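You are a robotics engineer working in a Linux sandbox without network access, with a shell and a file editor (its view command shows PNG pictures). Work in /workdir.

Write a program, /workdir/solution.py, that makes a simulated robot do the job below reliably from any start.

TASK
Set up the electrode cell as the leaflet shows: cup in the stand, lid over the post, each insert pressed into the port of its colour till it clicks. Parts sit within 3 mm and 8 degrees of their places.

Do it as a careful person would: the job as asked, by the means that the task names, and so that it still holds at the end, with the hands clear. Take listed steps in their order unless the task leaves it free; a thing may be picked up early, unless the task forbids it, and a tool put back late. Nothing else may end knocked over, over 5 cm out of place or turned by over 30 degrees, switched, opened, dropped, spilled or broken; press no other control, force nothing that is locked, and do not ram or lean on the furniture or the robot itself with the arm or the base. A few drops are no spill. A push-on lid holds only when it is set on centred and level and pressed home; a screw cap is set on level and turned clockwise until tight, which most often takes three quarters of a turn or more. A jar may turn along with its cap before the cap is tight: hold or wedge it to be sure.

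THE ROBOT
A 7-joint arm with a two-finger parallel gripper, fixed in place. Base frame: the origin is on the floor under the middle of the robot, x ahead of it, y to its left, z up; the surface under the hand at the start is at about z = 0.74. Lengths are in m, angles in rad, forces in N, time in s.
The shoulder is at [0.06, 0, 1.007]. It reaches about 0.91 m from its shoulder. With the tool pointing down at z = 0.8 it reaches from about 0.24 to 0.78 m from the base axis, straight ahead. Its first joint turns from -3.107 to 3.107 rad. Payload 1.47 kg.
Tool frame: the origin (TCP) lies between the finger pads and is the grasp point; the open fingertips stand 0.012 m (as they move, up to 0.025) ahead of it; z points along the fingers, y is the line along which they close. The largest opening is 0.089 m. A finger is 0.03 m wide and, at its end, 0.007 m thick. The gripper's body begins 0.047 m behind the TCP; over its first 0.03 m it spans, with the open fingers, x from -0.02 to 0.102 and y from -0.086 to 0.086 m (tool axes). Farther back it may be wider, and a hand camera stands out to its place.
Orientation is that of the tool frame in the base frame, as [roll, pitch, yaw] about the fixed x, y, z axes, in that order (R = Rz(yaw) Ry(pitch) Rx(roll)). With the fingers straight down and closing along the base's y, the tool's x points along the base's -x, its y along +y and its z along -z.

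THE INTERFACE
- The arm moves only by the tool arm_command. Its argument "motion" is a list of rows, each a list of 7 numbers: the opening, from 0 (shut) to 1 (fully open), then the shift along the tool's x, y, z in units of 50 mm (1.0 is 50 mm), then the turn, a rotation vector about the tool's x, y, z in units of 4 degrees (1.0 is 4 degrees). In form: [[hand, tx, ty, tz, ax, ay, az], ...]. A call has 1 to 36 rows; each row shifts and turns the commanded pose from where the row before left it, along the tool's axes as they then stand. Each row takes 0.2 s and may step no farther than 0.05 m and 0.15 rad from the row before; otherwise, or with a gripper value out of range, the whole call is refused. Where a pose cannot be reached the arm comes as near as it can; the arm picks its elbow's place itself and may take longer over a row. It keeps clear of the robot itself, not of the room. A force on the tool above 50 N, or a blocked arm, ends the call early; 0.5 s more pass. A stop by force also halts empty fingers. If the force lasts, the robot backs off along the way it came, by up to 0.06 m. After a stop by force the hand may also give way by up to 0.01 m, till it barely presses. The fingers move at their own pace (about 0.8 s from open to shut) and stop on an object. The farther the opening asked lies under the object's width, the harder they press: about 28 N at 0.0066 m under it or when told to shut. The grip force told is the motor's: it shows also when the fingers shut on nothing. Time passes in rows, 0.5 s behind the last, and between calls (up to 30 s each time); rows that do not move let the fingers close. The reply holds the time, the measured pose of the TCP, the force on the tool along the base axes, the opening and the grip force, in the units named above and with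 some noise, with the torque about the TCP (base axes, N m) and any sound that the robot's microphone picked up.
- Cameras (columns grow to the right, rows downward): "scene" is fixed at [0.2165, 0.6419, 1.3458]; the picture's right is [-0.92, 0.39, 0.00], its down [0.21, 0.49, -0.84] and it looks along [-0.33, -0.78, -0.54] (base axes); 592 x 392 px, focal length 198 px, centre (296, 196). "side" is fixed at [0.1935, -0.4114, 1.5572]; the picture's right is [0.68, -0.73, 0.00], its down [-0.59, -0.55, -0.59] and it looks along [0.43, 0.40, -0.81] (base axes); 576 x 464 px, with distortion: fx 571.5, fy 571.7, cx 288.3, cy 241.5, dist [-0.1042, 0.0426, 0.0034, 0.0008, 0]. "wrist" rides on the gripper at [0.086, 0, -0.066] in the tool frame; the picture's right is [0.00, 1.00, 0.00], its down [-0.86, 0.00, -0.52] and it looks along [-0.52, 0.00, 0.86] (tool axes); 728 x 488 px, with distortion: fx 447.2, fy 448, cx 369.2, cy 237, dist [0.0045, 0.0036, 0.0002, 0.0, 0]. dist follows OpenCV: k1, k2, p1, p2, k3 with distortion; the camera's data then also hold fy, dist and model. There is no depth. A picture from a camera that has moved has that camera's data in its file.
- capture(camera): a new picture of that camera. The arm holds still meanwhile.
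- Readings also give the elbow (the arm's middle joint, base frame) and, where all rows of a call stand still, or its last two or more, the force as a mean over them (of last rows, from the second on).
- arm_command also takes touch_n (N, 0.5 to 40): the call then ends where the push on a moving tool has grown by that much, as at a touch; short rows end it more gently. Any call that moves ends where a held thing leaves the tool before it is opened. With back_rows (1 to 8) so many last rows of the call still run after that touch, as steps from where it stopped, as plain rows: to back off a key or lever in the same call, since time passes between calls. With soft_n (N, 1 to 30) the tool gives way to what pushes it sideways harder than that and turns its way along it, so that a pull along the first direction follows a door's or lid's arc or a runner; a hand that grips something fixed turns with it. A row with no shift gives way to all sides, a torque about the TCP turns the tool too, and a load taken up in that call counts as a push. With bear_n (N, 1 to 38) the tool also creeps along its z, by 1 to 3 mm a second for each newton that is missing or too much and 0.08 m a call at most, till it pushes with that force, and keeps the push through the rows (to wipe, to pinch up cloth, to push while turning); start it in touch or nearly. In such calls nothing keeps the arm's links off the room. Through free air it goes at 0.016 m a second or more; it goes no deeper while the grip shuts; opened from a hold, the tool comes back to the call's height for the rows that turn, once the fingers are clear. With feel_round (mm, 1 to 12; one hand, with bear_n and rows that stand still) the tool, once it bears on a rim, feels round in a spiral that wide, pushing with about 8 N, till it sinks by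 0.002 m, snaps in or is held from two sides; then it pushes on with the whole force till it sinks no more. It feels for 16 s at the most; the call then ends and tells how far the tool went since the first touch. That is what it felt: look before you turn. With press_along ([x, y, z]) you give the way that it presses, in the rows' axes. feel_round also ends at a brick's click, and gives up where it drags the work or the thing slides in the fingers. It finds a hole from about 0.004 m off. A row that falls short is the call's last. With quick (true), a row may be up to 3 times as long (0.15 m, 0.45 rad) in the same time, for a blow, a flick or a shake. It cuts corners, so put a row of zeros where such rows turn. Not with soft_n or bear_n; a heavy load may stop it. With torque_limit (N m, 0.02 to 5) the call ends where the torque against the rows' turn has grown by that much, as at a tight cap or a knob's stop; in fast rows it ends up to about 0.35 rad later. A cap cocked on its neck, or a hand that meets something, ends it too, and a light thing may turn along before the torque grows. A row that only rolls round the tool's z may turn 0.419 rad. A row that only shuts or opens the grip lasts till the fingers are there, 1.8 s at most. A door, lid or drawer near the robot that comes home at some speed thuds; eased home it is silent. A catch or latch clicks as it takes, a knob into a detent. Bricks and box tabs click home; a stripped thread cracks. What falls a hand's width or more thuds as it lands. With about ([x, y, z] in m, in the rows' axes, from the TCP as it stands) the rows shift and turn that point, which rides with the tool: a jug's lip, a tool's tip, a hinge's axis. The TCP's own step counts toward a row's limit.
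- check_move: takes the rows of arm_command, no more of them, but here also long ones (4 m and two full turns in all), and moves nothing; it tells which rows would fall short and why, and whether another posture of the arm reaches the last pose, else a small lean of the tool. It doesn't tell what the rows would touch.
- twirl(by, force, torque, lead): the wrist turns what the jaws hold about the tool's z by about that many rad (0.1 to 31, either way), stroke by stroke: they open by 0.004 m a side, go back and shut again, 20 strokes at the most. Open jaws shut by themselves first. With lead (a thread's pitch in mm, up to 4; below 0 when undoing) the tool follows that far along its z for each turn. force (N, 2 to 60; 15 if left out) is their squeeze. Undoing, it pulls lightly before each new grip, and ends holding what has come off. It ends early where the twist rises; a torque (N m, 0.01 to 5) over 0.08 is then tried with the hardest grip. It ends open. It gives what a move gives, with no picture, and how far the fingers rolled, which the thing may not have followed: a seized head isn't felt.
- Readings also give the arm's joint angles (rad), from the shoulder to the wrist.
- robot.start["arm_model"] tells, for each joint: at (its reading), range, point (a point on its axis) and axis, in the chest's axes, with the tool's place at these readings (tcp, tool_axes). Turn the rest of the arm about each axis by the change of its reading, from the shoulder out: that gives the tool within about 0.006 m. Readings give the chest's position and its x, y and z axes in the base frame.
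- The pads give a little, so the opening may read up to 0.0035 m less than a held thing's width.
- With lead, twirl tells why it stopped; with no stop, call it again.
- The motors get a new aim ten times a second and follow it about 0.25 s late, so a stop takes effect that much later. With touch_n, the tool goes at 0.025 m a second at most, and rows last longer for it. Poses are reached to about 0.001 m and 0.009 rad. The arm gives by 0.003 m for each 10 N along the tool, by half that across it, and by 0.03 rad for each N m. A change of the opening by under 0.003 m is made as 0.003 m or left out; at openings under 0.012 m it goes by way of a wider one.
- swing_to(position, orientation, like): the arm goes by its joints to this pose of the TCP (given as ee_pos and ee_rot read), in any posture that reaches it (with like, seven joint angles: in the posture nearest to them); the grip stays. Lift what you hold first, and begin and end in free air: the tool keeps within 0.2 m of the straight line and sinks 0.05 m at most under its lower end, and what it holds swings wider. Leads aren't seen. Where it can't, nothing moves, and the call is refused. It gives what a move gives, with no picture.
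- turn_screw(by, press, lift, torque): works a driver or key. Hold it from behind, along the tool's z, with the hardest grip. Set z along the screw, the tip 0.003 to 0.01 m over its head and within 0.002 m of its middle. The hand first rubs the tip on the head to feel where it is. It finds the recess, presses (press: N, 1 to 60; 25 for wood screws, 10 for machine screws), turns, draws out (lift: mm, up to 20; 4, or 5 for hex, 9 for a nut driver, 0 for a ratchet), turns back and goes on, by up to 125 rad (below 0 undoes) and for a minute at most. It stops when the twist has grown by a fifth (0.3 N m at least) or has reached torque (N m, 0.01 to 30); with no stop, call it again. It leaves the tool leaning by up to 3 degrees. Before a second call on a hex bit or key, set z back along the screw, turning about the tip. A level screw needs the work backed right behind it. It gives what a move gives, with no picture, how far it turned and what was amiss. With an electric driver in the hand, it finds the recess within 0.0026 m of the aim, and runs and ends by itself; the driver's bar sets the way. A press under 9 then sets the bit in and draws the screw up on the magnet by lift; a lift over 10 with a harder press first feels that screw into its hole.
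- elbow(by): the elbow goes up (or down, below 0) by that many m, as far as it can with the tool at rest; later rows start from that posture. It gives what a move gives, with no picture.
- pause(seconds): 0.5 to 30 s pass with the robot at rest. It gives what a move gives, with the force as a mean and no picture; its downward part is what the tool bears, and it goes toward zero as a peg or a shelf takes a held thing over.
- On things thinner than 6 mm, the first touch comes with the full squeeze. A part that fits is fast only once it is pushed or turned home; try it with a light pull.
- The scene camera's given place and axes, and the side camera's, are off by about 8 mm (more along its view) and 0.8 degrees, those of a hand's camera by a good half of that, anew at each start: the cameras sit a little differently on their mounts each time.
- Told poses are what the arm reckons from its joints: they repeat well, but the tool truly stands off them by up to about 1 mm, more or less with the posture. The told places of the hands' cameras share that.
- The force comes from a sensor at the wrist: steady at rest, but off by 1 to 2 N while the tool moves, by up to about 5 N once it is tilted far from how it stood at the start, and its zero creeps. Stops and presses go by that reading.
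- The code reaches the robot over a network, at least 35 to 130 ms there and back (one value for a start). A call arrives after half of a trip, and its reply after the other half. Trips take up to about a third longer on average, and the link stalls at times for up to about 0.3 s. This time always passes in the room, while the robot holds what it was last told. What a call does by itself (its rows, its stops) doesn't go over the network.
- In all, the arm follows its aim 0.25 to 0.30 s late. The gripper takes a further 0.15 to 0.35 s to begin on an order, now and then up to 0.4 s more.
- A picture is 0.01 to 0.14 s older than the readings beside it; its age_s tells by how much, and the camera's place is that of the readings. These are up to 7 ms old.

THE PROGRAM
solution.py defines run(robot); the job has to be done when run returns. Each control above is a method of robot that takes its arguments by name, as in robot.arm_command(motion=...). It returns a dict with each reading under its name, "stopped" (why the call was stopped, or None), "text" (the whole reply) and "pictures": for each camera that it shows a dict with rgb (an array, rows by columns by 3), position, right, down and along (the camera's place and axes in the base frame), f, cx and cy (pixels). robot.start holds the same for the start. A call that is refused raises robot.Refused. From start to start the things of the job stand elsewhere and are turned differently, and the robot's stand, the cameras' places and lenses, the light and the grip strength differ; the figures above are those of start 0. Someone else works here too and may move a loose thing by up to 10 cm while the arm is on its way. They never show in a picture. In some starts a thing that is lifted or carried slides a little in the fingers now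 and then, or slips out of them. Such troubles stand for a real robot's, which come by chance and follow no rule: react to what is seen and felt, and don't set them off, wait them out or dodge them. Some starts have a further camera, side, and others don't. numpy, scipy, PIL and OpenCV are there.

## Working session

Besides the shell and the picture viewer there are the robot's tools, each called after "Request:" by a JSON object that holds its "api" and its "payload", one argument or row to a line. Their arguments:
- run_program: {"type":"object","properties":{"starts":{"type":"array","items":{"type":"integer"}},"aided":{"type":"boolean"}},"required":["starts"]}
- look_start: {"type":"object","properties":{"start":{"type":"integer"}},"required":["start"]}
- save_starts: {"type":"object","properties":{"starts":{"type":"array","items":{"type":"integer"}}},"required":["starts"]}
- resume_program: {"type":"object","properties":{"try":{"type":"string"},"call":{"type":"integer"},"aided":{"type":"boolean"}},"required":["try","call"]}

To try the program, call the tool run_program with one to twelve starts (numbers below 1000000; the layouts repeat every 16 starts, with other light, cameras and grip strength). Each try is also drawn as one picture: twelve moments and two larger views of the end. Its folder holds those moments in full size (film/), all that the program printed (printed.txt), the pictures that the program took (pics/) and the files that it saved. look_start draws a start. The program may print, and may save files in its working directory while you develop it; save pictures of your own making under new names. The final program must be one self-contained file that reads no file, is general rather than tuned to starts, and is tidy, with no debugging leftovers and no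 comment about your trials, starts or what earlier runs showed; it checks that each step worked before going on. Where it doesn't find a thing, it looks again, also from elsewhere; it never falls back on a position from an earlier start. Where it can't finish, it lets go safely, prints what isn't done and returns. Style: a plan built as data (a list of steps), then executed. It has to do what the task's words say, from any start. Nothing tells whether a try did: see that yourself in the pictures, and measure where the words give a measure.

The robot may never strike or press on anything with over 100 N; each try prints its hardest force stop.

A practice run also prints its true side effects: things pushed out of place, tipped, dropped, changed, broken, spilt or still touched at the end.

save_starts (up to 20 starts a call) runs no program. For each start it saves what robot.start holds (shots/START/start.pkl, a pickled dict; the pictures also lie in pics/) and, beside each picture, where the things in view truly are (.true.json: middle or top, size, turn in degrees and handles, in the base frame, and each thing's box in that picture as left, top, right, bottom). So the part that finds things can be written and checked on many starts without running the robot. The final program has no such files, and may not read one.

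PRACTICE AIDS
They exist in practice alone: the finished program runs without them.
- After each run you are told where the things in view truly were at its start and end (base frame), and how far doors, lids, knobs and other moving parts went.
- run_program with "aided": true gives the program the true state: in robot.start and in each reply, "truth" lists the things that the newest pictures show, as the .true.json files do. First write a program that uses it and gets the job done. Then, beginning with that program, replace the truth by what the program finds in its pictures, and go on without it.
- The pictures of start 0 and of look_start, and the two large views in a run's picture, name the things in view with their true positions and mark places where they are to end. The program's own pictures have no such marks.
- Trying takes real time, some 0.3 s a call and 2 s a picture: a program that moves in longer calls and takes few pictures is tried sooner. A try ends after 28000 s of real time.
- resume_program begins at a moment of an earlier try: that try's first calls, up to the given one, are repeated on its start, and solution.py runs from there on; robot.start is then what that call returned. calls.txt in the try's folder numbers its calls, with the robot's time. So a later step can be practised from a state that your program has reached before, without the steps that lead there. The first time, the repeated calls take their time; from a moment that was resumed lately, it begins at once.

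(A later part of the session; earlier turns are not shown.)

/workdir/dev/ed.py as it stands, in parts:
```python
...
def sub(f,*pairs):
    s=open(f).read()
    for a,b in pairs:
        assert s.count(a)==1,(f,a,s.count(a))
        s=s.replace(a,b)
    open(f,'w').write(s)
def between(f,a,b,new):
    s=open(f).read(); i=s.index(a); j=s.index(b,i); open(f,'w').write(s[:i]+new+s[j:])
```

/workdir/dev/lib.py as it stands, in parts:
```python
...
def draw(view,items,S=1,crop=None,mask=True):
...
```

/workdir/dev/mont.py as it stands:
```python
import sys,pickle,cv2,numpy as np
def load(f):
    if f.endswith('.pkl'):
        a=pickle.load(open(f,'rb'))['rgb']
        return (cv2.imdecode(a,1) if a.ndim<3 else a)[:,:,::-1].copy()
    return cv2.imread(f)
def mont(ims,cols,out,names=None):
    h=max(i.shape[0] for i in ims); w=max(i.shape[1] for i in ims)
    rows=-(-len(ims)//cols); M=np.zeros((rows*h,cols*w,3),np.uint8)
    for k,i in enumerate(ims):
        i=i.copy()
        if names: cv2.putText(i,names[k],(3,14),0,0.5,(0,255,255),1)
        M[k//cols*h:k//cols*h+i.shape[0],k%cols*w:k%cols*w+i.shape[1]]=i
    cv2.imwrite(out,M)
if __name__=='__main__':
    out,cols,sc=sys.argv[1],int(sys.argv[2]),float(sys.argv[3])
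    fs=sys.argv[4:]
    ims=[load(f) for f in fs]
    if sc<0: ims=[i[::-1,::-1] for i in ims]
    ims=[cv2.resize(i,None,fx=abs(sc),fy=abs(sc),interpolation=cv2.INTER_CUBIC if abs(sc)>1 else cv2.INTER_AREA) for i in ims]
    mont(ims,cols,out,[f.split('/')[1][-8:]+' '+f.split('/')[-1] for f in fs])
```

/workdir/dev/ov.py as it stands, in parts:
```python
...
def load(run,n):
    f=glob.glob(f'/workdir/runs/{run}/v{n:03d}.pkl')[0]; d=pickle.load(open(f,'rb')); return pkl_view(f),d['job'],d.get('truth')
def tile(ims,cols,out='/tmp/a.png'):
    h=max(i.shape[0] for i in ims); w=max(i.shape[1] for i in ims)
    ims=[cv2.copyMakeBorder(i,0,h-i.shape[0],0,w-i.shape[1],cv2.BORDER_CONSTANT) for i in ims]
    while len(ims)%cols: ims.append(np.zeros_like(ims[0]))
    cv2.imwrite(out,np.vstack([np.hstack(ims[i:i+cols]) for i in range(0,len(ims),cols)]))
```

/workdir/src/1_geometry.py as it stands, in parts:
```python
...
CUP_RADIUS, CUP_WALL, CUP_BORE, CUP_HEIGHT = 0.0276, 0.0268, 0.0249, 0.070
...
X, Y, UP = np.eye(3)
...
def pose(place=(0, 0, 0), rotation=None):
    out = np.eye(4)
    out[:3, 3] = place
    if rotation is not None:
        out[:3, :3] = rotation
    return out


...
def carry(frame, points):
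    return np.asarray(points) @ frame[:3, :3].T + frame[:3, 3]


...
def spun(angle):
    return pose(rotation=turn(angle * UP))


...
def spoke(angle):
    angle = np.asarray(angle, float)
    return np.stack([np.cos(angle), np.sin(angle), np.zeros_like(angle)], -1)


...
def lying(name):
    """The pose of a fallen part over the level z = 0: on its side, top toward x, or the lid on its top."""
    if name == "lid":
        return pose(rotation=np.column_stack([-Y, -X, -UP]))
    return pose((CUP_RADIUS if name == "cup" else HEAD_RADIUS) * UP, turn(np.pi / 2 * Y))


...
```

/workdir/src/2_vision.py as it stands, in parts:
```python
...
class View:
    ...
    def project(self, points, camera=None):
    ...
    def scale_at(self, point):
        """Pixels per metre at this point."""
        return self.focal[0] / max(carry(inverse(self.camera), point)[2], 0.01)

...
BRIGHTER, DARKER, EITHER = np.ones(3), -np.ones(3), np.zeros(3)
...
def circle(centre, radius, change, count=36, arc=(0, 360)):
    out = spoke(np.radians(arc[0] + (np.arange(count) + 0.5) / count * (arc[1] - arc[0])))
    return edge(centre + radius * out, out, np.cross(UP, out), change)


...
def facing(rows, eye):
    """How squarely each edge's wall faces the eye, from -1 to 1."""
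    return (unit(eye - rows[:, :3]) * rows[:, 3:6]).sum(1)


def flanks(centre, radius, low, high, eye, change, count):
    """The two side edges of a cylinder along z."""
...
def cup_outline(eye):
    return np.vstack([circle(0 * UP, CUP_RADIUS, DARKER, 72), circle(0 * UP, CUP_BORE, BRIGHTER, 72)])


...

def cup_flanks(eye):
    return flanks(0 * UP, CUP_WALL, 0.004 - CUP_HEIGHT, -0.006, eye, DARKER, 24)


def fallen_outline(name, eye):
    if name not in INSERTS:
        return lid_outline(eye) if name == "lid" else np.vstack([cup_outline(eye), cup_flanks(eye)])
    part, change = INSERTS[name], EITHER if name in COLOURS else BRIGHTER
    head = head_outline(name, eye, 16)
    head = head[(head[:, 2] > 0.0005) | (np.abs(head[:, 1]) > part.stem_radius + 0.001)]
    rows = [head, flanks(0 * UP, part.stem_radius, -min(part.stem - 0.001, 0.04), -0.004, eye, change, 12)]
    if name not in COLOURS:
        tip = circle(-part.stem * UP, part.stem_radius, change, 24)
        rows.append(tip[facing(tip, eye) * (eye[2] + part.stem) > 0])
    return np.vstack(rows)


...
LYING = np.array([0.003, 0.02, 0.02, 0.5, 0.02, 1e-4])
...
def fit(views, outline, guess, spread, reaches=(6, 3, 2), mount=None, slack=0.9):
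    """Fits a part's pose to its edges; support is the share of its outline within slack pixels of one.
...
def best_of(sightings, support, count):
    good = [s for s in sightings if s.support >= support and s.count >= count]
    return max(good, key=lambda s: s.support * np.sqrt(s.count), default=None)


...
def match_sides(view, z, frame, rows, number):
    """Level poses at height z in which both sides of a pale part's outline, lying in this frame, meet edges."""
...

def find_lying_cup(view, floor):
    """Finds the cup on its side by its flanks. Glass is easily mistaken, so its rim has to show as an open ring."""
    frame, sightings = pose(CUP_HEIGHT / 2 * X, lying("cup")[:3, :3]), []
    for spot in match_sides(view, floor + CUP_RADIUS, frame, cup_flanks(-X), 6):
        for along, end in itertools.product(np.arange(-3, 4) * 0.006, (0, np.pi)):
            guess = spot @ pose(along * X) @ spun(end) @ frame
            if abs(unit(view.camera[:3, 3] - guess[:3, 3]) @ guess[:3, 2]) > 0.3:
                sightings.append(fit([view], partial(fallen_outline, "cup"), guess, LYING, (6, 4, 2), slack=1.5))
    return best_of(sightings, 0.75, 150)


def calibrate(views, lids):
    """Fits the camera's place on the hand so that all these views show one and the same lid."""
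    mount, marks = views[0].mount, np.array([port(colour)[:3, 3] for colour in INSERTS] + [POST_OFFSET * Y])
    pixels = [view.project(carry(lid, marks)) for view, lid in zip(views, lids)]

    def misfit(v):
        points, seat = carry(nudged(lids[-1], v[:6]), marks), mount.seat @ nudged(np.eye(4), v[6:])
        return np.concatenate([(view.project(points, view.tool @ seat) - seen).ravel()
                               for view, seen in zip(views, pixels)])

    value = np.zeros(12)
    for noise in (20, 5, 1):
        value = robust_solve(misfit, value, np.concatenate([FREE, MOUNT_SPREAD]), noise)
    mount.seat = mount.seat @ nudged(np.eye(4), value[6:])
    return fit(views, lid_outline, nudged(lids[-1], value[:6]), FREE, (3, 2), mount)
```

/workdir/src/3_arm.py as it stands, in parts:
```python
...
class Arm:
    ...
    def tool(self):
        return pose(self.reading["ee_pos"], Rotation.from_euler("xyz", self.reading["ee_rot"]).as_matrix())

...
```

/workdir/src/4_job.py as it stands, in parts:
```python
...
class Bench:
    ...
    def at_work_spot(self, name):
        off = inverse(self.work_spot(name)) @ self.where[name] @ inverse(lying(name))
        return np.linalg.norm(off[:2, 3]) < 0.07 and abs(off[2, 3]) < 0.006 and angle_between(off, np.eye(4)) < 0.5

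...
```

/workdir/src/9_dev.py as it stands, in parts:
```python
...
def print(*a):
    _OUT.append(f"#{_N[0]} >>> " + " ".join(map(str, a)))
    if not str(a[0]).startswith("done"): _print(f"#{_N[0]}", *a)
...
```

```bash
cd /workdir; cat dev/ed.py dev/build.sh dev/lib.py dev/ov.py dev/sumr.py; ls runs | tail -20; grep -v '^  \.' runs/016_start82/notes.txt | sed -n 1,200p | cut -c1-220 | awk '/DROP/{f=1} f' | head -70
```

```text
G,V,A,J=['/workdir/src/1_geometry.py','/workdir/src/2_vision.py','/workdir/src/3_arm.py','/workdir/src/4_job.py']
def sub(f,*pairs):
    s=open(f).read()
    for a,b in pairs:
        assert s.count(a)==1,(f,a,s.count(a))
        s=s.replace(a,b)
    open(f,'w').write(s)
def between(f,a,b,new):
    s=open(f).read(); i=s.index(a); j=s.index(b,i); open(f,'w').write(s[:i]+new+s[j:])
cd /workdir; cat src/[1-9]_*.py > solution.py; python3 -m py_compile solution.py
import sys,pickle,json,time,glob,os
sys.path.insert(0,'/workdir/dev')
from mont import mont
for _f in sorted(glob.glob('/workdir/src/[1-8]_*.py')): exec(compile(open(_f).read(),_f,'exec'))
def tool_of(r): return pose(r['ee_pos'],Rotation.from_euler('xyz',r['ee_rot']).as_matrix())
def start_view(s,mount=None):
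    d=pickle.load(open(f'/workdir/shots/{s}/start.pkl','rb'))
    T={}
    for c in ['scene','side','wrist']:
        f=f'/workdir/shots/{s}/pics/000_{c}.true.json'
        if os.path.exists(f):
            for t in json.load(open(f))['things']: T[t['name']]=t
    return View(d['pictures']['wrist'],mount or Mount(d['pictures']['wrist'],tool_of(d)),tool_of(d),d['grip_width']),T
def note(*a): pass
def _change(a,b): return ()
def pkl_view(f,mount=None):
    d=pickle.load(open(f,'rb'))
    if d['rgb'].ndim<3: d['rgb']=cv2.imdecode(d['rgb'],1)
    if mount is None:
        mount=Mount(d,tool_of(d)); mount.seat=d['seat'] if 'seat' in d else mount.seat@d['mount']
    return View(d,mount,tool_of(d),d['grip_width'])
def draw(view,items,S=1,crop=None,mask=True):
    im=np.clip(view.image[:,:,::-1],0,255).astype(np.uint8)
    if mask:
        cs,_=cv2.findContours(view.clear,cv2.RETR_LIST,cv2.CHAIN_APPROX_NONE)
    lo=np.zeros(2,int); pts=[]
    for outline,frame in items:
        p,q,n,ok=find_edges(view,outline,frame,2); uv=view.project(carry(frame,p))
        pts.append((uv,ok&(np.abs(((uv-q)*n).sum(1))<0.9)))
    if crop is True:
        a=np.vstack([u for u,_ in pts]); lo=np.maximum(a.min(0).astype(int)-25,0); hi=a.max(0).astype(int)+25; im=im[lo[1]:hi[1],lo[0]:hi[0]]
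    elif crop is not None:
        lo=np.array(crop[:2]); im=im[crop[1]:crop[3],crop[0]:crop[2]]
    im=cv2.resize(im,None,fx=S,fy=S,interpolation=cv2.INTER_CUBIC)
    if mask: cv2.polylines(im,[((c-lo+.5)*S).astype(np.int32) for c in cs],True,(255,255,0),1)
    for uv,ok in pts:
        for p,o in zip((uv-lo+.5)*S-.5,ok): cv2.circle(im,tuple(np.round(p).astype(int)),1,(0,255,0) if o else (255,0,255),-1)
    return im
import sys; sys.path.insert(0,'/workdir/dev')
from lib import *
def load(run,n):
    f=glob.glob(f'/workdir/runs/{run}/v{n:03d}.pkl')[0]; d=pickle.load(open(f,'rb')); return pkl_view(f),d['job'],d.get('truth')
def tile(ims,cols,out='/tmp/a.png'):
    h=max(i.shape[0] for i in ims); w=max(i.shape[1] for i in ims)
    ims=[cv2.copyMakeBorder(i,0,h-i.shape[0],0,w-i.shape[1],cv2.BORDER_CONSTANT) for i in ims]
    while len(ims)%cols: ims.append(np.zeros_like(ims[0]))
    cv2.imwrite(out,np.vstack([np.hstack(ims[i:i+cols]) for i in range(0,len(ims),cols)]))
import sys,glob,re
for r in sorted(glob.glob('/workdir/runs/'+sys.argv[1])):
    out=[]; on=False
    for l in open(r+'/notes.txt'):
        if l.startswith('  .'): continue
        if 'DROP' in l or 'left the' in l: on=True
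        if not on: continue
        l=l.strip()
        if '>>>' in l: out.append(l.split()[0]+'<'+re.sub(r'; the commanded.*|stopped in row \d+: ','',l.split('>>> ')[1].split(': ',1)[-1])[:60]+'>')
        elif ' search ' in l:
            m=re.match(r'(#\d+) search \w+ \[(\S+) (\S+) (\S+)\] h(\S+) z\[(\S+) (\S+)\] s(\S+)/',l)
            out.append('-' if not m else f"{m[1]}[{float(m[2]):.0f},{float(m[3]):.0f},{float(m[4]):.0f} t{float(m[6]):.1f},{float(m[7]):.1f} s{m[8]}]")
        elif 'set down' in l: out.append('SET')
    print(r.split('_start')[1],' '.join(out)[:int(sys.argv[2]) if len(sys.argv)>2 else 700])
015_start66
015_start67
015_start68
015_start69
015_start70
015_start72
015_start74
015_start75
015_start76
015_start77
015_start78
015_start79
016_start80
016_start81
016_start82
016_start83
016_start86
016_start88
016_start92
016_start95
#46 DROP cup [0.5824, 0.4415, 0.9426]
#47 >>> cup in the stand: the hand was stopped on its way: practice drop
#51 search cup None
#54 search cup None
#57 search cup [676.4 514.0 771.0] h63.0 z[0.453 0.891] s0.91/192
#61 track cup [678.3 512.9 767.4] h62.7 z[0.459 0.887] s0.30/192 [679.8 513.6 765.8] h63.6 z[0.444 0.896] s0.57/192
#61 search cup None
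#65 track cup [677.9 515.4 771.0] h63.6 z[0.444 0.896] s0.46/192 [679.2 514.7 754.1] h63.6 z[0.445 0.896] s0.57/192
#65 search cup None
#68 track cup [675.7 515.5 773.3] h62.8 z[0.457 0.889] s0.61/192 [675.8 515.5 773.2] h62.7 z[0.458 0.889] s0.61/192
#68 search cup None
#71 track cup [676.8 514.1 771.2] h62.2 z[0.466 0.883] s0.76/192 [677.5 514.3 770.2] h62.3 z[0.465 0.884] s0.75/192
#71 search cup [676.8 514.1 771.2] h62.2 z[0.466 0.883] s0.76/192
#71 approach ['cup'] (129.51 -13.89 -191.21) 120.232 [656.1 482.5 789.8] h-118.5 z[0.261 0.044] (0.012 -0.28 0.95) 1.596
#74 track cup [677.7 513.8 769.8] h62.5 z[0.461 0.886] s0.28/192 [679.6 513.4 765.8] h63.6 z[0.445 0.895] s0.56/192
#74 search cup None
#74 approach ['cup'] (-0.39 0.21 -0.31) 0.382 [656.1 482.5 789.8] h-118.5 z[0.261 0.044] (0.012 -0.28 0.95) 1.596
#82 set down cup True (0.24 0.90 6.99) (0.29 2.09 0.56)
#90 track cup [343.8 313.7 774.7] h-37.7 z[0.791 -0.612] s0.02/192 [340.8 313.1 775.5] h-39.6 z[0.771 -0.637] s0.05/192
#90 search cup None
#94 track cup [344.7 312.7 774.6] h-41.9 z[0.744 -0.668] s0.46/192 [345.7 313.7 758.1] h-42.0 z[0.743 -0.669] s0.56/192
#94 search cup None
#97 track cup [345.0 315.6 772.6] h-41.8 z[0.746 -0.666] s0.90/192 [344.2 316.3 773.7] h-42.5 z[0.738 -0.675] s0.93/192
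#97 approach ['cup'] (42.44 -86.55 -208.62) 165.030 [318.5 339.8 781.7] h137.5 z[-0.019 0.012] (0.30 1.61 0.54) 0.000
#100 track cup [344.9 315.9 774.0] h-42.5 z[0.737 -0.675] s0.11/192 [341.2 317.4 768.4] h-42.4 z[0.738 -0.675] s0.14/192
#100 search cup None
#100 approach ['cup'] (0.74 0.15 0.38) 0.192 [318.5 339.8 781.7] h137.5 z[-0.019 0.012] (0.30 1.61 0.54) 0.000
#106 set down cup True (0.30 0.13 7.49) (0.30 1.66 0.51)
#112 track cup [343.3 311.7 776.8] h-43.6 z[0.724 -0.689] s0.03/192 [341.6 313.9 774.6] h-40.2 z[0.764 -0.645] s0.04/192
#112 search cup None
#116 track cup [343.2 312.9 774.9] h-43.0 z[0.731 -0.682] s0.13/192 [347.5 312.4 759.6] h-42.0 z[0.743 -0.669] s0.57/192
#116 search cup None
#119 track cup [345.4 310.6 769.5] h-40.3 z[0.763 -0.647] s0.37/192 [346.5 316.3 773.7] h-42.5 z[0.737 -0.676] s0.94/192
#119 approach ['cup'] (45.02 -87.15 -208.78) 164.781 [320.8 339.9 781.4] h137.5 z[-0.013 0.010] (0.30 1.62 0.54) 0.000
#122 track cup [346.8 315.9 773.0] h-42.6 z[0.736 -0.677] s0.11/192 [343.6 317.2 768.7] h-42.3 z[0.740 -0.673] s0.14/192
#122 search cup None
#122 approach ['cup'] (-0.28 0.45 0.52) 0.468 [320.8 339.9 781.4] h137.5 z[-0.013 0.010] (0.30 1.62 0.54) 0.000
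#128 set down cup True (0.83 0.05 6.92) (0.30 1.65 0.51)
#134 track cup [341.8 313.4 774.1] h-42.4 z[0.739 -0.674] s0.15/192 [340.8 313.6 772.4] h-42.5 z[0.737 -0.676] s0.15/192
#134 search cup None
#138 track cup [344.6 310.9 774.4] h-41.8 z[0.745 -0.667] s0.45/192 [346.7 313.3 774.4] h-41.8 z[0.745 -0.667] s0.43/192
#138 search cup None
#141 track cup [344.0 306.9 768.1] h-43.1 z[0.730 -0.683] s0.85/192 [341.6 310.5 774.0] h-42.4 z[0.739 -0.674] s0.94/192
#141 approach ['cup'] (38.89 -92.60 -208.79) 164.492 [315.8 334.0 781.5] h137.6 z[-0.007 0.006] (0.30 1.64 0.53) 0.000
#145 track cup [342.2 310.1 775.3] h-42.4 z[0.739 -0.674] s0.12/192 [338.4 311.6 769.9] h-41.9 z[0.744 -0.667] s0.18/192
#145 search cup None
#145 approach ['cup'] (-0.21 -0.60 0.41) 0.066 [315.8 334.0 781.5] h137.6 z[-0.007 0.006] (0.30 1.64 0.53) 0.000
#151 set down cup True (0.41 1.04 6.62) (0.30 1.65 0.51)
#157 track cup [341.4 314.1 772.0] h-43.7 z[0.724 -0.690] s0.05/192 [340.1 316.0 768.7] h-42.7 z[0.734 -0.678] s0.17/192
#157 search cup None
#161 track cup [344.3 311.2 760.6] h-42.2 z[0.741 -0.672] s0.49/192 [343.9 310.8 766.1] h-42.2 z[0.741 -0.671] s0.48/192
#161 search cup None
#164 track cup [343.7 314.4 773.5] h-42.4 z[0.739 -0.674] s0.94/192 [343.5 314.5 773.6] h-42.6 z[0.736 -0.676] s0.93/192
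#164 approach ['cup'] (53.59 -99.73 -205.23) 164.845 [329.5 327.3 784.9] h137.6 z[-0.257 0.241] (0.28 0.90 0.56) 0
#168 track cup [343.9 314.8 773.5] h-43.0 z[0.732 -0.681] s0.14/192 [342.6 314.9 772.0] h-43.5 z[0.725 -0.688] s0.18/192
#168 search cup None
#168 approach ['cup'] (-0.41 0.07 -0.13) 0.143 [329.5 327.3 784.9] h137.6 z[-0.257 0.241] (0.28 0.90 0.56) 0
#177 set down cup True (1.15 -0.82 -5.30) (0.18 2.82 0.53)
#184 search cup [328.3 326.5 811.1] h-0.0 z[0.006 -0.008] s1.00/144
#188 track cup [328.4 325.5 810.1] h-0.0 z[0.001 -0.003] s0.97/144 [328.4 325.5 810.1] h-0.0 z[0.001 -0.004] s0.97/144
#188 approach ['cup'] (0.29 -0.33 -0.81) 0.481 [328.4 325.5 807.9] h-120.0 z[-0.001 0.003] (0.30 -0.17 0.60) 0.002
#193 hold cup moved (-0.15 -0.28 -0.23) (-0.015 0.041 0.000) [-0.2 0.3 -1.2] h-180.0 z[-0.002 -0.000] s1.00/89
#194 >>> cup in the stand: the hand was stopped on its way: stopped in row 6: the held thing left the tool; the commanded pose is now the measured one
#198 search cup None
#201 search cup None
#205 search cup None
#208 search cup None
#211 search cup None
#214 search cup None
#217 search cup None
```

```bash
cd /workdir; cat dev/crops.py; cat > /tmp/s.py <<'E'
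from ov import *
ims=[]
for run,n in [('016_start82',90),('016_start82',97),('016_start82',100),('016_start88',100)]:
    fs=sorted(glob.glob(f'/workdir/runs/{run}/v*.pkl')); f=min(fs,key=lambda f:abs(int(f[-7:-4])-n))
    v,job,truth=load(run,int(f[-7:-4]))
    print(f,[ (t['name'],t['centre'],t.get('tilt'),t.get('size')) for t in truth or [] if 'cup' in t['name']])
    ims.append(draw(v,[(partial(fallen_outline,'cup'),job['where']['cup'])] if 'cup' in job['where'] else [],1,mask=False))
tile(ims,2)
E
cd dev; cp /tmp/s.py s_.py; python3 s_.py; grep -v '^  \.' ../runs/016_start88/notes.txt | grep -E 'set down|>>>|approach' | cut -c1-200 | head -30
```

```text
from ov import *
# usage: crops.py key cols size run:n,n,n ...
key,cols,size=sys.argv[1],int(sys.argv[2]),int(sys.argv[3]); ims=[]
for a in sys.argv[4:]:
    run,ns=a.split(':'); have=sorted(int(f[-7:-4]) for f in glob.glob(f'/workdir/runs/{run}/v*.pkl'))
    if '+' in ns: n0,k=map(int,ns.split('+')); ns=[n for n in have if n>=n0][:k]
    else: ns=[min(have,key=lambda h:abs(h-int(n))) for n in ns.split(',')]
    for n in ns:
        v,job,truth=load(run,n); t=[x for x in truth if key in x['name']]
        im=np.clip(v.image[:,:,::-1],0,255).astype(np.uint8)
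        if t:
            c=np.array(t[0]['centre']); uv=v.project(c); h=min(int(v.scale_at(c)*.07),300)
            im=cv2.getRectSubPix(im,(2*h,2*h),tuple(map(float,uv)))
        im=cv2.resize(im,(size,size),interpolation=cv2.INTER_CUBIC); cv2.putText(im,f"{run[-2:]}/{n} t{t[0].get('tilt',0) if t else '?'}",(3,14),0,.5,(0,0,255),1); ims.append(im)
tile(ims,cols)
/workdir/runs/016_start82/v090.pkl [('glass cell cup', [0.322, 0.335, 0.768], 90, [0.055, 0.055, 0.07])]
/workdir/runs/016_start82/v097.pkl [('glass cell cup', [0.322, 0.335, 0.768], 90, [0.055, 0.055, 0.07])]
/workdir/runs/016_start82/v100.pkl [('glass cell cup', [0.322, 0.335, 0.768], 90, [0.055, 0.055, 0.07])]
/workdir/runs/016_start88/v100.pkl [('glass cell cup', [0.466, 0.229, 0.768], 90, [0.055, 0.055, 0.07])]
#35 >>> done: parts found and camera calibrated
#39 approach ['cup'] (-0.70 0.07 -0.81) 0.351 [529.0 253.1 812.4] h-165.4 z[0.216 -0.002] (0.23 0.50 0.47) 0.002
#47 >>> cup in the stand: the hand was stopped on its way: practice drop
#97 >>> cup in the stand: the cup was not found
#147 >>> cup in the stand: the cup was not found
#171 approach ['cup'] (60.74 -128.55 -205.87) 141.477 [465.3 233.4 782.4] h145.4 z[-0.023 0.017] (0.25 1.07 0.59) 0.000
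#174 approach ['cup'] (0.44 -0.75 -1.17) 0.277 [465.3 233.4 782.4] h145.4 z[-0.023 0.017] (0.25 1.07 0.59) 0.000
#182 set down cup True (0.51 -0.77 7.06) (0.30 -1.49 0.51)
#188 approach ['cup'] (10.03 -3.39 0.045) 179.956 [329.6 328.9 781.6] h137.5 z[-0.285 0.260] (0.28 0.85 0.56) 0
#199 approach ['cup'] (43.65 -78.88 -206.05) 165.761 [317.4 342.6 782.4] h136.7 z[-0.032 0.028] (0.30 1.58 0.54) 0.000
#202 approach ['cup'] (0.35 0.32 0.65) 0.258 [317.4 342.6 782.4] h136.7 z[-0.032 0.028] (0.30 1.58 0.54) 0.000
#208 set down cup True (0.47 0.63 8.47) (0.30 1.66 0.51)
#222 approach ['cup'] (37.49 -88.08 -205.43) 164.584 [315.1 327.1 783.4] h137.2 z[-0.006 0.008] (0.31 1.63 0.52) 0.000
#225 approach ['cup'] (0.39 -0.78 0.37) 0.196 [315.1 327.1 783.4] h137.2 z[-0.006 0.008] (0.31 1.63 0.52) 0.000
#229 >>> cup in the stand: the hand was stopped on its way: stopped in row 6: the held thing left the tool; the commanded pose is now the measured one
#240 approach ['cup'] (10.92 -13.82 0.46) 179.845 [300.4 276.0 781.7] h136.9 z[-0.283 0.264] (0.33 0.75 0.50) 0
#251 approach ['cup'] (39.72 -81.08 -205.13) 164.228 [288.3 289.8 782.5] h136.5 z[-0.031 0.028] (0.36 1.55 0.48) 0.000
#254 approach ['cup'] (0.12 0.32 -1.03) 0.305 [288.3 289.8 782.5] h136.5 z[-0.031 0.028] (0.36 1.55 0.48) 0.000
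#263 set down cup True (-0.24 0.33 10.98) (0.30 1.64 0.51)
#276 approach ['cup'] (45.56 -82.96 -204.74) 164.965 [322.3 332.8 783.1] h137.2 z[-0.021 0.018] (0.30 1.59 0.54) 0.000
#279 approach ['cup'] (0.66 -0.06 -0.64) 0.254 [322.3 332.8 783.1] h137.2 z[-0.021 0.018] (0.30 1.59 0.54) 0.000
#285 set down cup True (-0.014 0.74 8.89) (0.30 1.65 0.51)
#298 approach ['cup'] (43.82 -80.20 -205.40) 164.711 [321.2 335.3 783.0] h137.2 z[-0.008 0.002] (0.30 1.64 0.54) 0.000
#301 approach ['cup'] (0.42 -0.20 -0.30) 0.034 [321.2 335.3 783.0] h137.2 z[-0.008 0.002] (0.30 1.64 0.54) 0.000
#308 set down cup True (0.30 0.42 8.31) (0.30 1.65 0.51)
#321 approach ['cup'] (40.27 -85.41 -205.62) 164.737 [318.5 330.6 783.2] h137.0 z[-0.014 0.018] (0.31 1.61 0.52) 0.000
#324 approach ['cup'] (-0.63 0.39 0.28) 0.237 [318.5 330.6 783.2] h137.0 z[-0.014 0.018] (0.31 1.61 0.52) 0.000
#330 set down cup True (-0.31 0.67 8.98) (0.30 1.66 0.51)
#343 approach ['cup'] (46.37 -78.28 -204.84) 164.646 [323.1 337.4 783.3] h137.3 z[-0.018 0.016] (0.30 1.60 0.54) 0.000
#346 approach ['cup'] (-0.23 0.22 0.06) 0.273 [323.1 337.4 783.3] h137.3 z[-0.018 0.016] (0.30 1.60 0.54) 0.000
```

View /tmp/a.png

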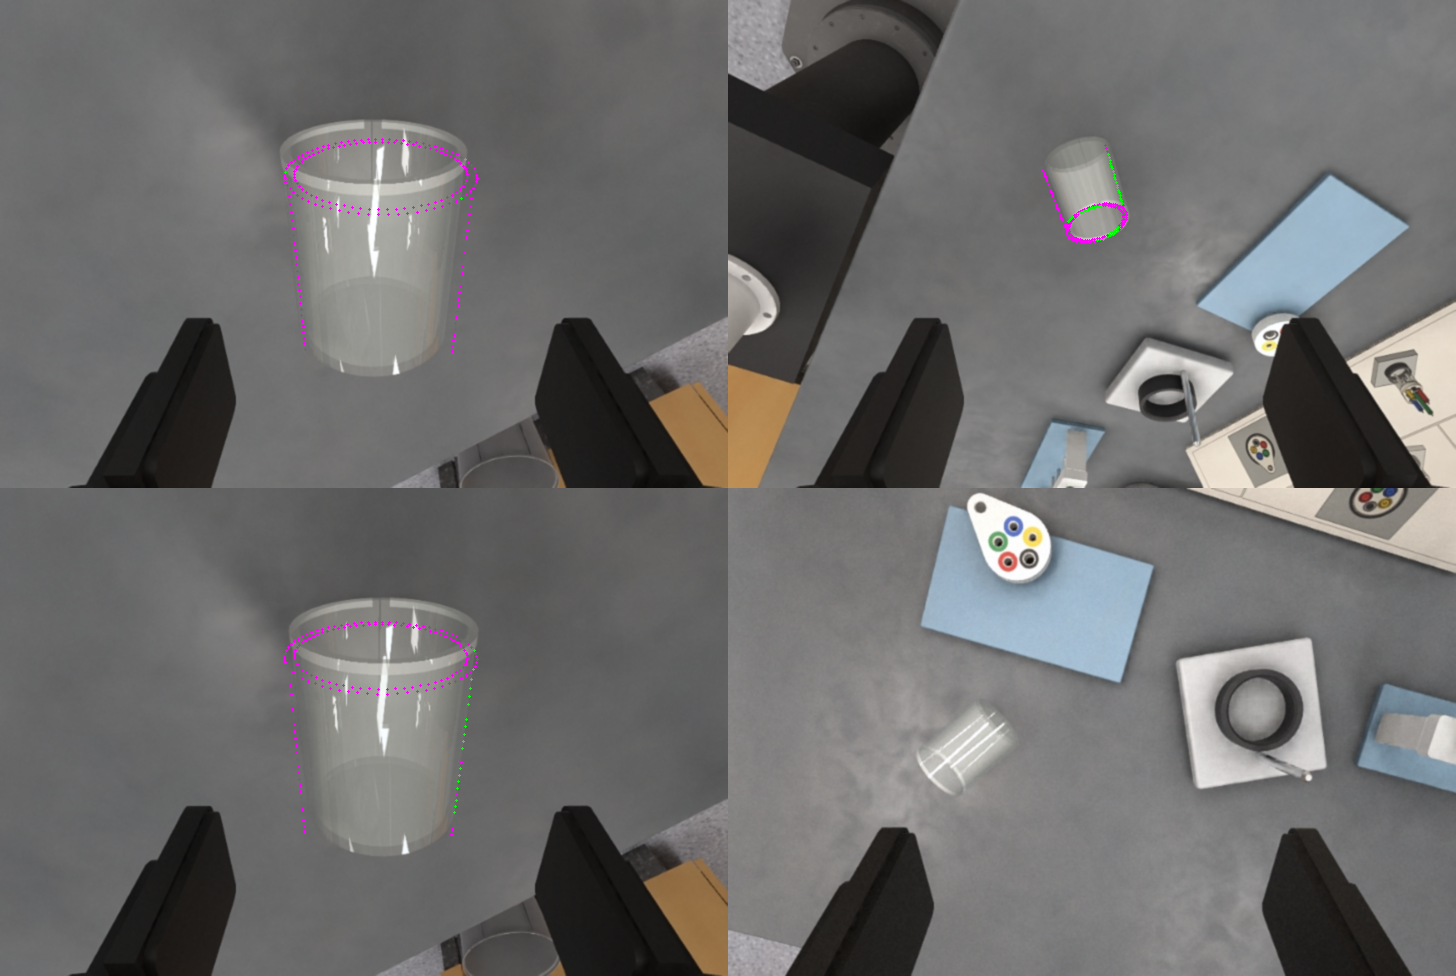

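```bash
cd /workdir; cat > /tmp/e.py <<'E'
import sys; sys.path.insert(0,'/workdir/dev')
from ed import *
between(V,'def cup_flanks(eye):','def fallen_outline','''def cup_flanks(eye):
    return flanks(0 * UP, CUP_WALL, 0.004 - CUP_HEIGHT, -0.006, eye, DARKER, 24)


def cup_silhouette(eye):
    rim, base = circle(-0.001 * UP, CUP_RADIUS, DARKER, 40), circle(-CUP_HEIGHT * UP, CUP_WALL, DARKER, 40)
    return np.vstack([rim[facing(rim, eye) * eye[2] < 0], base[facing(base, eye) * (eye[2] + CUP_HEIGHT) > 0],
                      cup_flanks(eye)])


''')
sub(V,('np.vstack([cup_outline(eye), cup_flanks(eye)])','cup_silhouette(eye)'))
between(V,'def find_lying_cup','def calibrate','''def rim_share(view, frame):
    """How much of the cup's rim, in this pose, shows as a thin bright line."""
    size = 2 * int(0.003 * view.scale_at(frame[:3, 3])) + 3
    ridge = cv2.morphologyEx(view.image.mean(2), cv2.MORPH_TOPHAT, np.ones((size, size), np.uint8))
    rim = (CUP_RADIUS + CUP_BORE) / 2 * spoke(np.arange(60) * np.pi / 30) - 0.001 * UP
    pixels = view.project(carry(frame, rim))[None].astype(np.float32)
    return float(np.mean(cv2.remap(cv2.dilate(ridge, np.ones((3, 3), np.uint8)), pixels, None, cv2.INTER_LINEAR) > 8))


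def find_lying_cup(view, floor):
    """Finds the cup on its side by its silhouette; the bright rim tells it from other things, and its open end."""
    frame, rated = pose(CUP_HEIGHT / 2 * X, lying("cup")[:3, :3]), []
    for spot in match_sides(view, floor + CUP_RADIUS, frame, cup_flanks(-X), 6):
        for along, end in itertools.product(np.arange(-2, 3) * 0.007, (0, np.pi)):
            seen = fit([view], cup_silhouette, spot @ pose(along * X) @ spun(end) @ frame, LYING, (7, 4, 2), slack=1.5)
            if seen.count >= 70 and seen.support > 0.77:
                rim = rim_share(view, seen.frame)
                rated += [seen._replace(support=(seen.support + rim) / 2)] * (rim > 0.82)
    return best_of(rated, 0, 0)


''')
sub(J,('abs(off[2, 3]) < 0.006 and','abs(off[2, 3]) < 0.012 and'))
E
python3 /tmp/e.py
cat > dev/t_cup2.py <<'E'
from ov import *
import lib
RUNS=[('016_start80',47,16),('016_start82',48,30),('016_start88',48,14),('016_start88',160,14),('016_start95',59,14),('015_start79',68,14)]
for R in (0.0268,0.0275):
  lib.CUP_WALL=R
  print('R',R)
  for run,n0,k in RUNS[int(sys.argv[1])::2]:
    fs=[f for f in sorted(glob.glob(f'/workdir/runs/{run}/v*.pkl')) if int(f[-7:-4])>=n0][:k]
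    out=[]
    for f in fs:
        v,job,truth=load(run,int(f[-7:-4]))
        if job['held']: continue
        t=[x for x in truth if 'cup' in x['name']]
        s=lib.find_lying_cup(v,.743)
        if s:
            c=np.array(t[0]['centre']) if t else np.zeros(3)
            d=1000*(carry(s.frame,-.035*UP)-c); a=s.frame[:3,2]
            out.append(f"{f[-7:-4]}{'c' if v.tool[2,3]<.9 else ''}:{s.support*100:.0f} a{d@a:.0f} s{d@np.cross(UP,a):.0f} z{d[2]:.0f}")
    print(run[-7:],' | '.join(out))
E
cd dev; export OMP_NUM_THREADS=1; (python3 t_cup2.py 0 > /tmp/o0 &  python3 t_cup2.py 1 > /tmp/o1; wait); cat /tmp/o0 /tmp/o1
```

```text
R 0.0268
start80 086:95 a3 s5 z-16
start88 054:94 a3 s4 z-14 | 057:94 a1 s0 z-1 | 063:84 a3 s-1 z-3 | 087:96 a0 s1 z-5
start95 
R 0.0275
start80 
start88 057:95 a2 s-1 z-1 | 087:99 a2 s0 z-2
start95 
R 0.0268
start82 051:90 a3 s0 z-6 | 054:92 a0 s4 z4 | 065:91 a1 s2 z-6 | 068:99 a1 s4 z4 | 071:94 a0 s1 z-1 | 094:91 a0 s0 z-10 | 097:94 a-1 s0 z2 | 116:90 a1 s-1 z-7 | 119:93 a-1 s0 z1 | 138:89 a1 s-2 z-15 | 141:94 a-1 s1 z2 | 164:92 a-1 s1 z2
start88 168:95 a2 s1 z-5 | 171:98 a3 s-1 z2 | 188c:87 a0 s-0 z2 | 196:92 a1 s-1 z-5 | 199:98 a-1 s1 z3 | 219:94 a2 s-1 z-6 | 222:93 a0 s1 z3
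start79 073:93 a2 s2 z-7 | 082:90 a3 s-1 z-5 | 097:90 a3 s8 z-15
R 0.0275
start82 051:92 a2 s-0 z-2 | 054:91 a1 s-2 z-3 | 057:92 a2 s-2 z-4 | 065:95 a1 s-0 z-3 | 068:98 a1 s-0 z-2 | 071:86 a0 s-0 z-1 | 094:90 a-0 s0 z-13 | 097:94 a1 s-0 z-1 | 119:94 a1 s0 z-1 | 141:94 a1 s0 z-1 | 164:92 a1 s0 z-0
start88 168:99 a2 s2 z-17 | 171:99 a1 s0 z-2 | 199:98 a2 s0 z-1 | 219:92 a2 s-2 z-18 | 222:93 a2 s0 z-0
start79 073:85 a5 s2 z-15 | 082:92 a2 s-0 z-2 | 097:86 a3 s5 z-11
```

```bash
cd /workdir; cat > dev/t_cup2.py <<'E'
from ov import *
import lib
RUNS=[('016_start80',47,16),('016_start82',48,30),('016_start88',48,14),('016_start88',160,14),('016_start95',48,18),('015_start79',68,14),('012_start32',47,6),('012_start33',50,8),('012_start38',48,4),('012_start44',50,5)]
for R,zp in ((0.0268,.0004),(0.0273,.0004)):
  lib.CUP_WALL=R; lib.LYING[0]=zp
  print('R',R)
  for run,n0,k in RUNS[int(sys.argv[1])::2]:
    fs=[f for f in sorted(glob.glob(f'/workdir/runs/{run}/v*.pkl')) if int(f[-7:-4])>=n0][:k]
    out=[]
    for f in fs:
        v,job,truth=load(run,int(f[-7:-4]))
        if job['held']: continue
        t=[x for x in truth if 'cup' in x['name']]
        s=lib.find_lying_cup(v,.742)
        if s:
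            c=np.array(t[0]['centre']) if t else np.zeros(3)
            d=1000*(carry(s.frame,-.035*UP)-c); a=s.frame[:3,2]
            out.append(f"{f[-7:-4]}{'c' if v.tool[2,3]<.9 else ''}:{s.support*100:.0f} a{d@a:.0f} s{d@np.cross(UP,a):.0f} z{d[2]:.0f}")
    print(run[-7:],' | '.join(out))
E
cd dev; export OMP_NUM_THREADS=1; (python3 t_cup2.py 0 > /tmp/o0 &  python3 t_cup2.py 1 > /tmp/o1; wait); cat /tmp/o0 /tmp/o1; python3 crops.py cup 8 180 016_start80:47+16 016_start95:48+16
```

```text
R 0.0268
start80 
start88 063:84 a2 s2 z1 | 087:91 a2 s0 z3
start95 
start32 
start38 
R 0.0273
start80 
start88 057:95 a2 s0 z1 | 087:99 a2 s0 z2
start95 
start32 
start38 
R 0.0268
start82 054:96 a1 s3 z2 | 057:91 a-1 s2 z1 | 065:89 a2 s1 z1 | 068:99 a1 s3 z2 | 071:88 a-1 s2 z2 | 097:94 a-1 s0 z2 | 119:93 a-1 s0 z2 | 141:94 a-1 s1 z2 | 164:92 a-1 s1 z3
start88 168:97 a2 s1 z0 | 171:99 a3 s-1 z2 | 196:81 a2 s-1 z1 | 199:98 a-0 s1 z2 | 219:94 a2 s-1 z0 | 222:93 a0 s1 z2
start79 
start33 052:90 a2 s-0 z1 | 057c:90 a1 s-1 z0 | 078:92 a1 s0 z3 | 085:95 a0 s0 z3 | 088:88 a0 s0 z2 | 091:92 a1 s-0 z3
start44 
R 0.0273
start82 051:88 a1 s0 z2 | 054:96 a1 s2 z1 | 061c:97 a1 s-0 z-0 | 065:94 a2 s-0 z1 | 068:99 a1 s2 z1 | 071:87 a-1 s2 z1 | 074c:96 a1 s-0 z-0 | 097:93 a-0 s0 z1 | 119:92 a-0 s0 z1 | 141:93 a-0 s0 z1 | 164:92 a-1 s1 z2
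start88 171:99 a2 s-0 z0 | 199:96 a0 s1 z1 | 222:93 a1 s0 z1
start79 082:89 a2 s2 z1
start33 057c:91 a1 s-1 z-1 | 085:96 a1 s0 z1 | 088:86 a0 s0 z2 | 091:96 a2 s-0 z2
start44 
```

View /tmp/a.png

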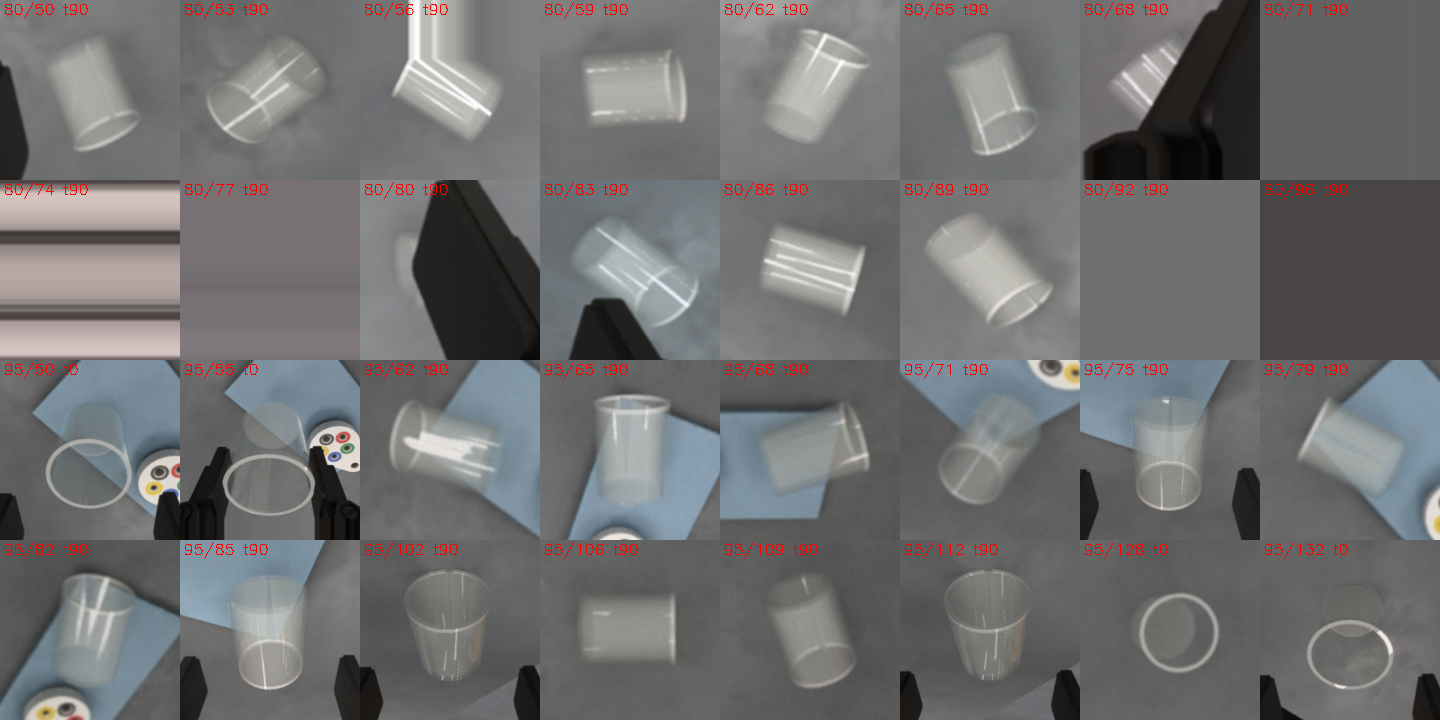

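```bash
cd /workdir; cat > dev/s_.py <<'E'
from ov import *
import lib
lib.CUP_WALL=.0271; lib.LYING[0]=.0004
ims=[]
for run,ns in [('016_start80',[50,53,59,62,65,83,86,89]),('016_start95',[62,65,68,71,75,79,82,85])]:
  for n in ns:
    v,job,truth=load(run,n); t=[x for x in truth if 'cup' in x['name']][0]; c=np.array(t['centre'])
    frame=pose(CUP_HEIGHT / 2 * X, lying("cup")[:3, :3]); R=[]
    spots=match_sides(v,.742+CUP_RADIUS,frame,lib.cup_flanks(-X),6)
    k=int(np.argmin([np.linalg.norm((s[:3,3]-c)[:2]) for s in spots])); spot=spots[k]
    for along,end in itertools.product(np.arange(-2,3)*.007,(0,np.pi)):
        s=fit([v],lib.cup_silhouette,spot@pose(along*X)@spun(end)@frame,lib.LYING,(7,4,2),slack=1.5); R.append((s,rim_share(v,s.frame)))
    s,r=max(R,key=lambda x:x[0].support+x[1])
    print(run[-2:],n,k,np.round(1000*(spot[:3,3]-c)),round(s.support,2),s.count,round(r,2),np.round(1000*(carry(s.frame,-.035*UP)-c)))
    im=draw(v,[(lib.cup_silhouette,s.frame)],3,True,mask=False); ims.append(cv2.resize(im,None,fx=350/max(im.shape),fy=350/max(im.shape),interpolation=cv2.INTER_AREA))
tile(ims,4)
E
cd dev; python3 s_.py
```

```text
80 50 0 [-2. -3.  2.] 0.47 87 0.9 [-2.  0.  2.]
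80 53 2 [ 150. -148.    2.] 0.23 88 0.57 [ 140. -152.    2.]
80 59 0 [5. 0. 2.] 0.68 88 0.83 [ 2. -3.  1.]
80 62 0 [-0.  2.  2.] 0.48 88 0.75 [-3. -1.  0.]
80 65 0 [3. 4. 2.] 0.39 88 0.68 [-1. -1.  1.]
80 83 1 [6. 7. 2.] 0.43 69 0.47 [-1.  0.  1.]
80 86 0 [-4. -7.  2.] 0.62 86 0.9 [ 2. -5.  1.]
80 89 0 [-0.  1.  2.] 0.55 88 0.58 [-2. -1.  1.]
95 62 4 [-2. 17. -5.] 0.43 88 0.58 [ 2.  4. -7.]
95 65 2 [ 1.  3. -5.] 0.42 88 0.97 [ 2. -1. -6.]
95 68 0 [ 4.  7. -5.] 0.52 88 0.68 [ 4.  3. -7.]
95 71 2 [ -1. -10.  -5.] 0.69 88 0.6 [-0.  5. -5.]
95 75 0 [-1.  6. -5.] 0.26 88 0.52 [-0.  7. -4.]
95 79 0 [ 1. -3. -5.] 0.51 86 1.0 [ 3.  0. -5.]
95 82 0 [-1. -1. -5.] 0.45 88 0.52 [-1. -3. -5.]
95 85 0 [-2. 11. -5.] 0.31 88 0.57 [-1.  9. -6.]
```

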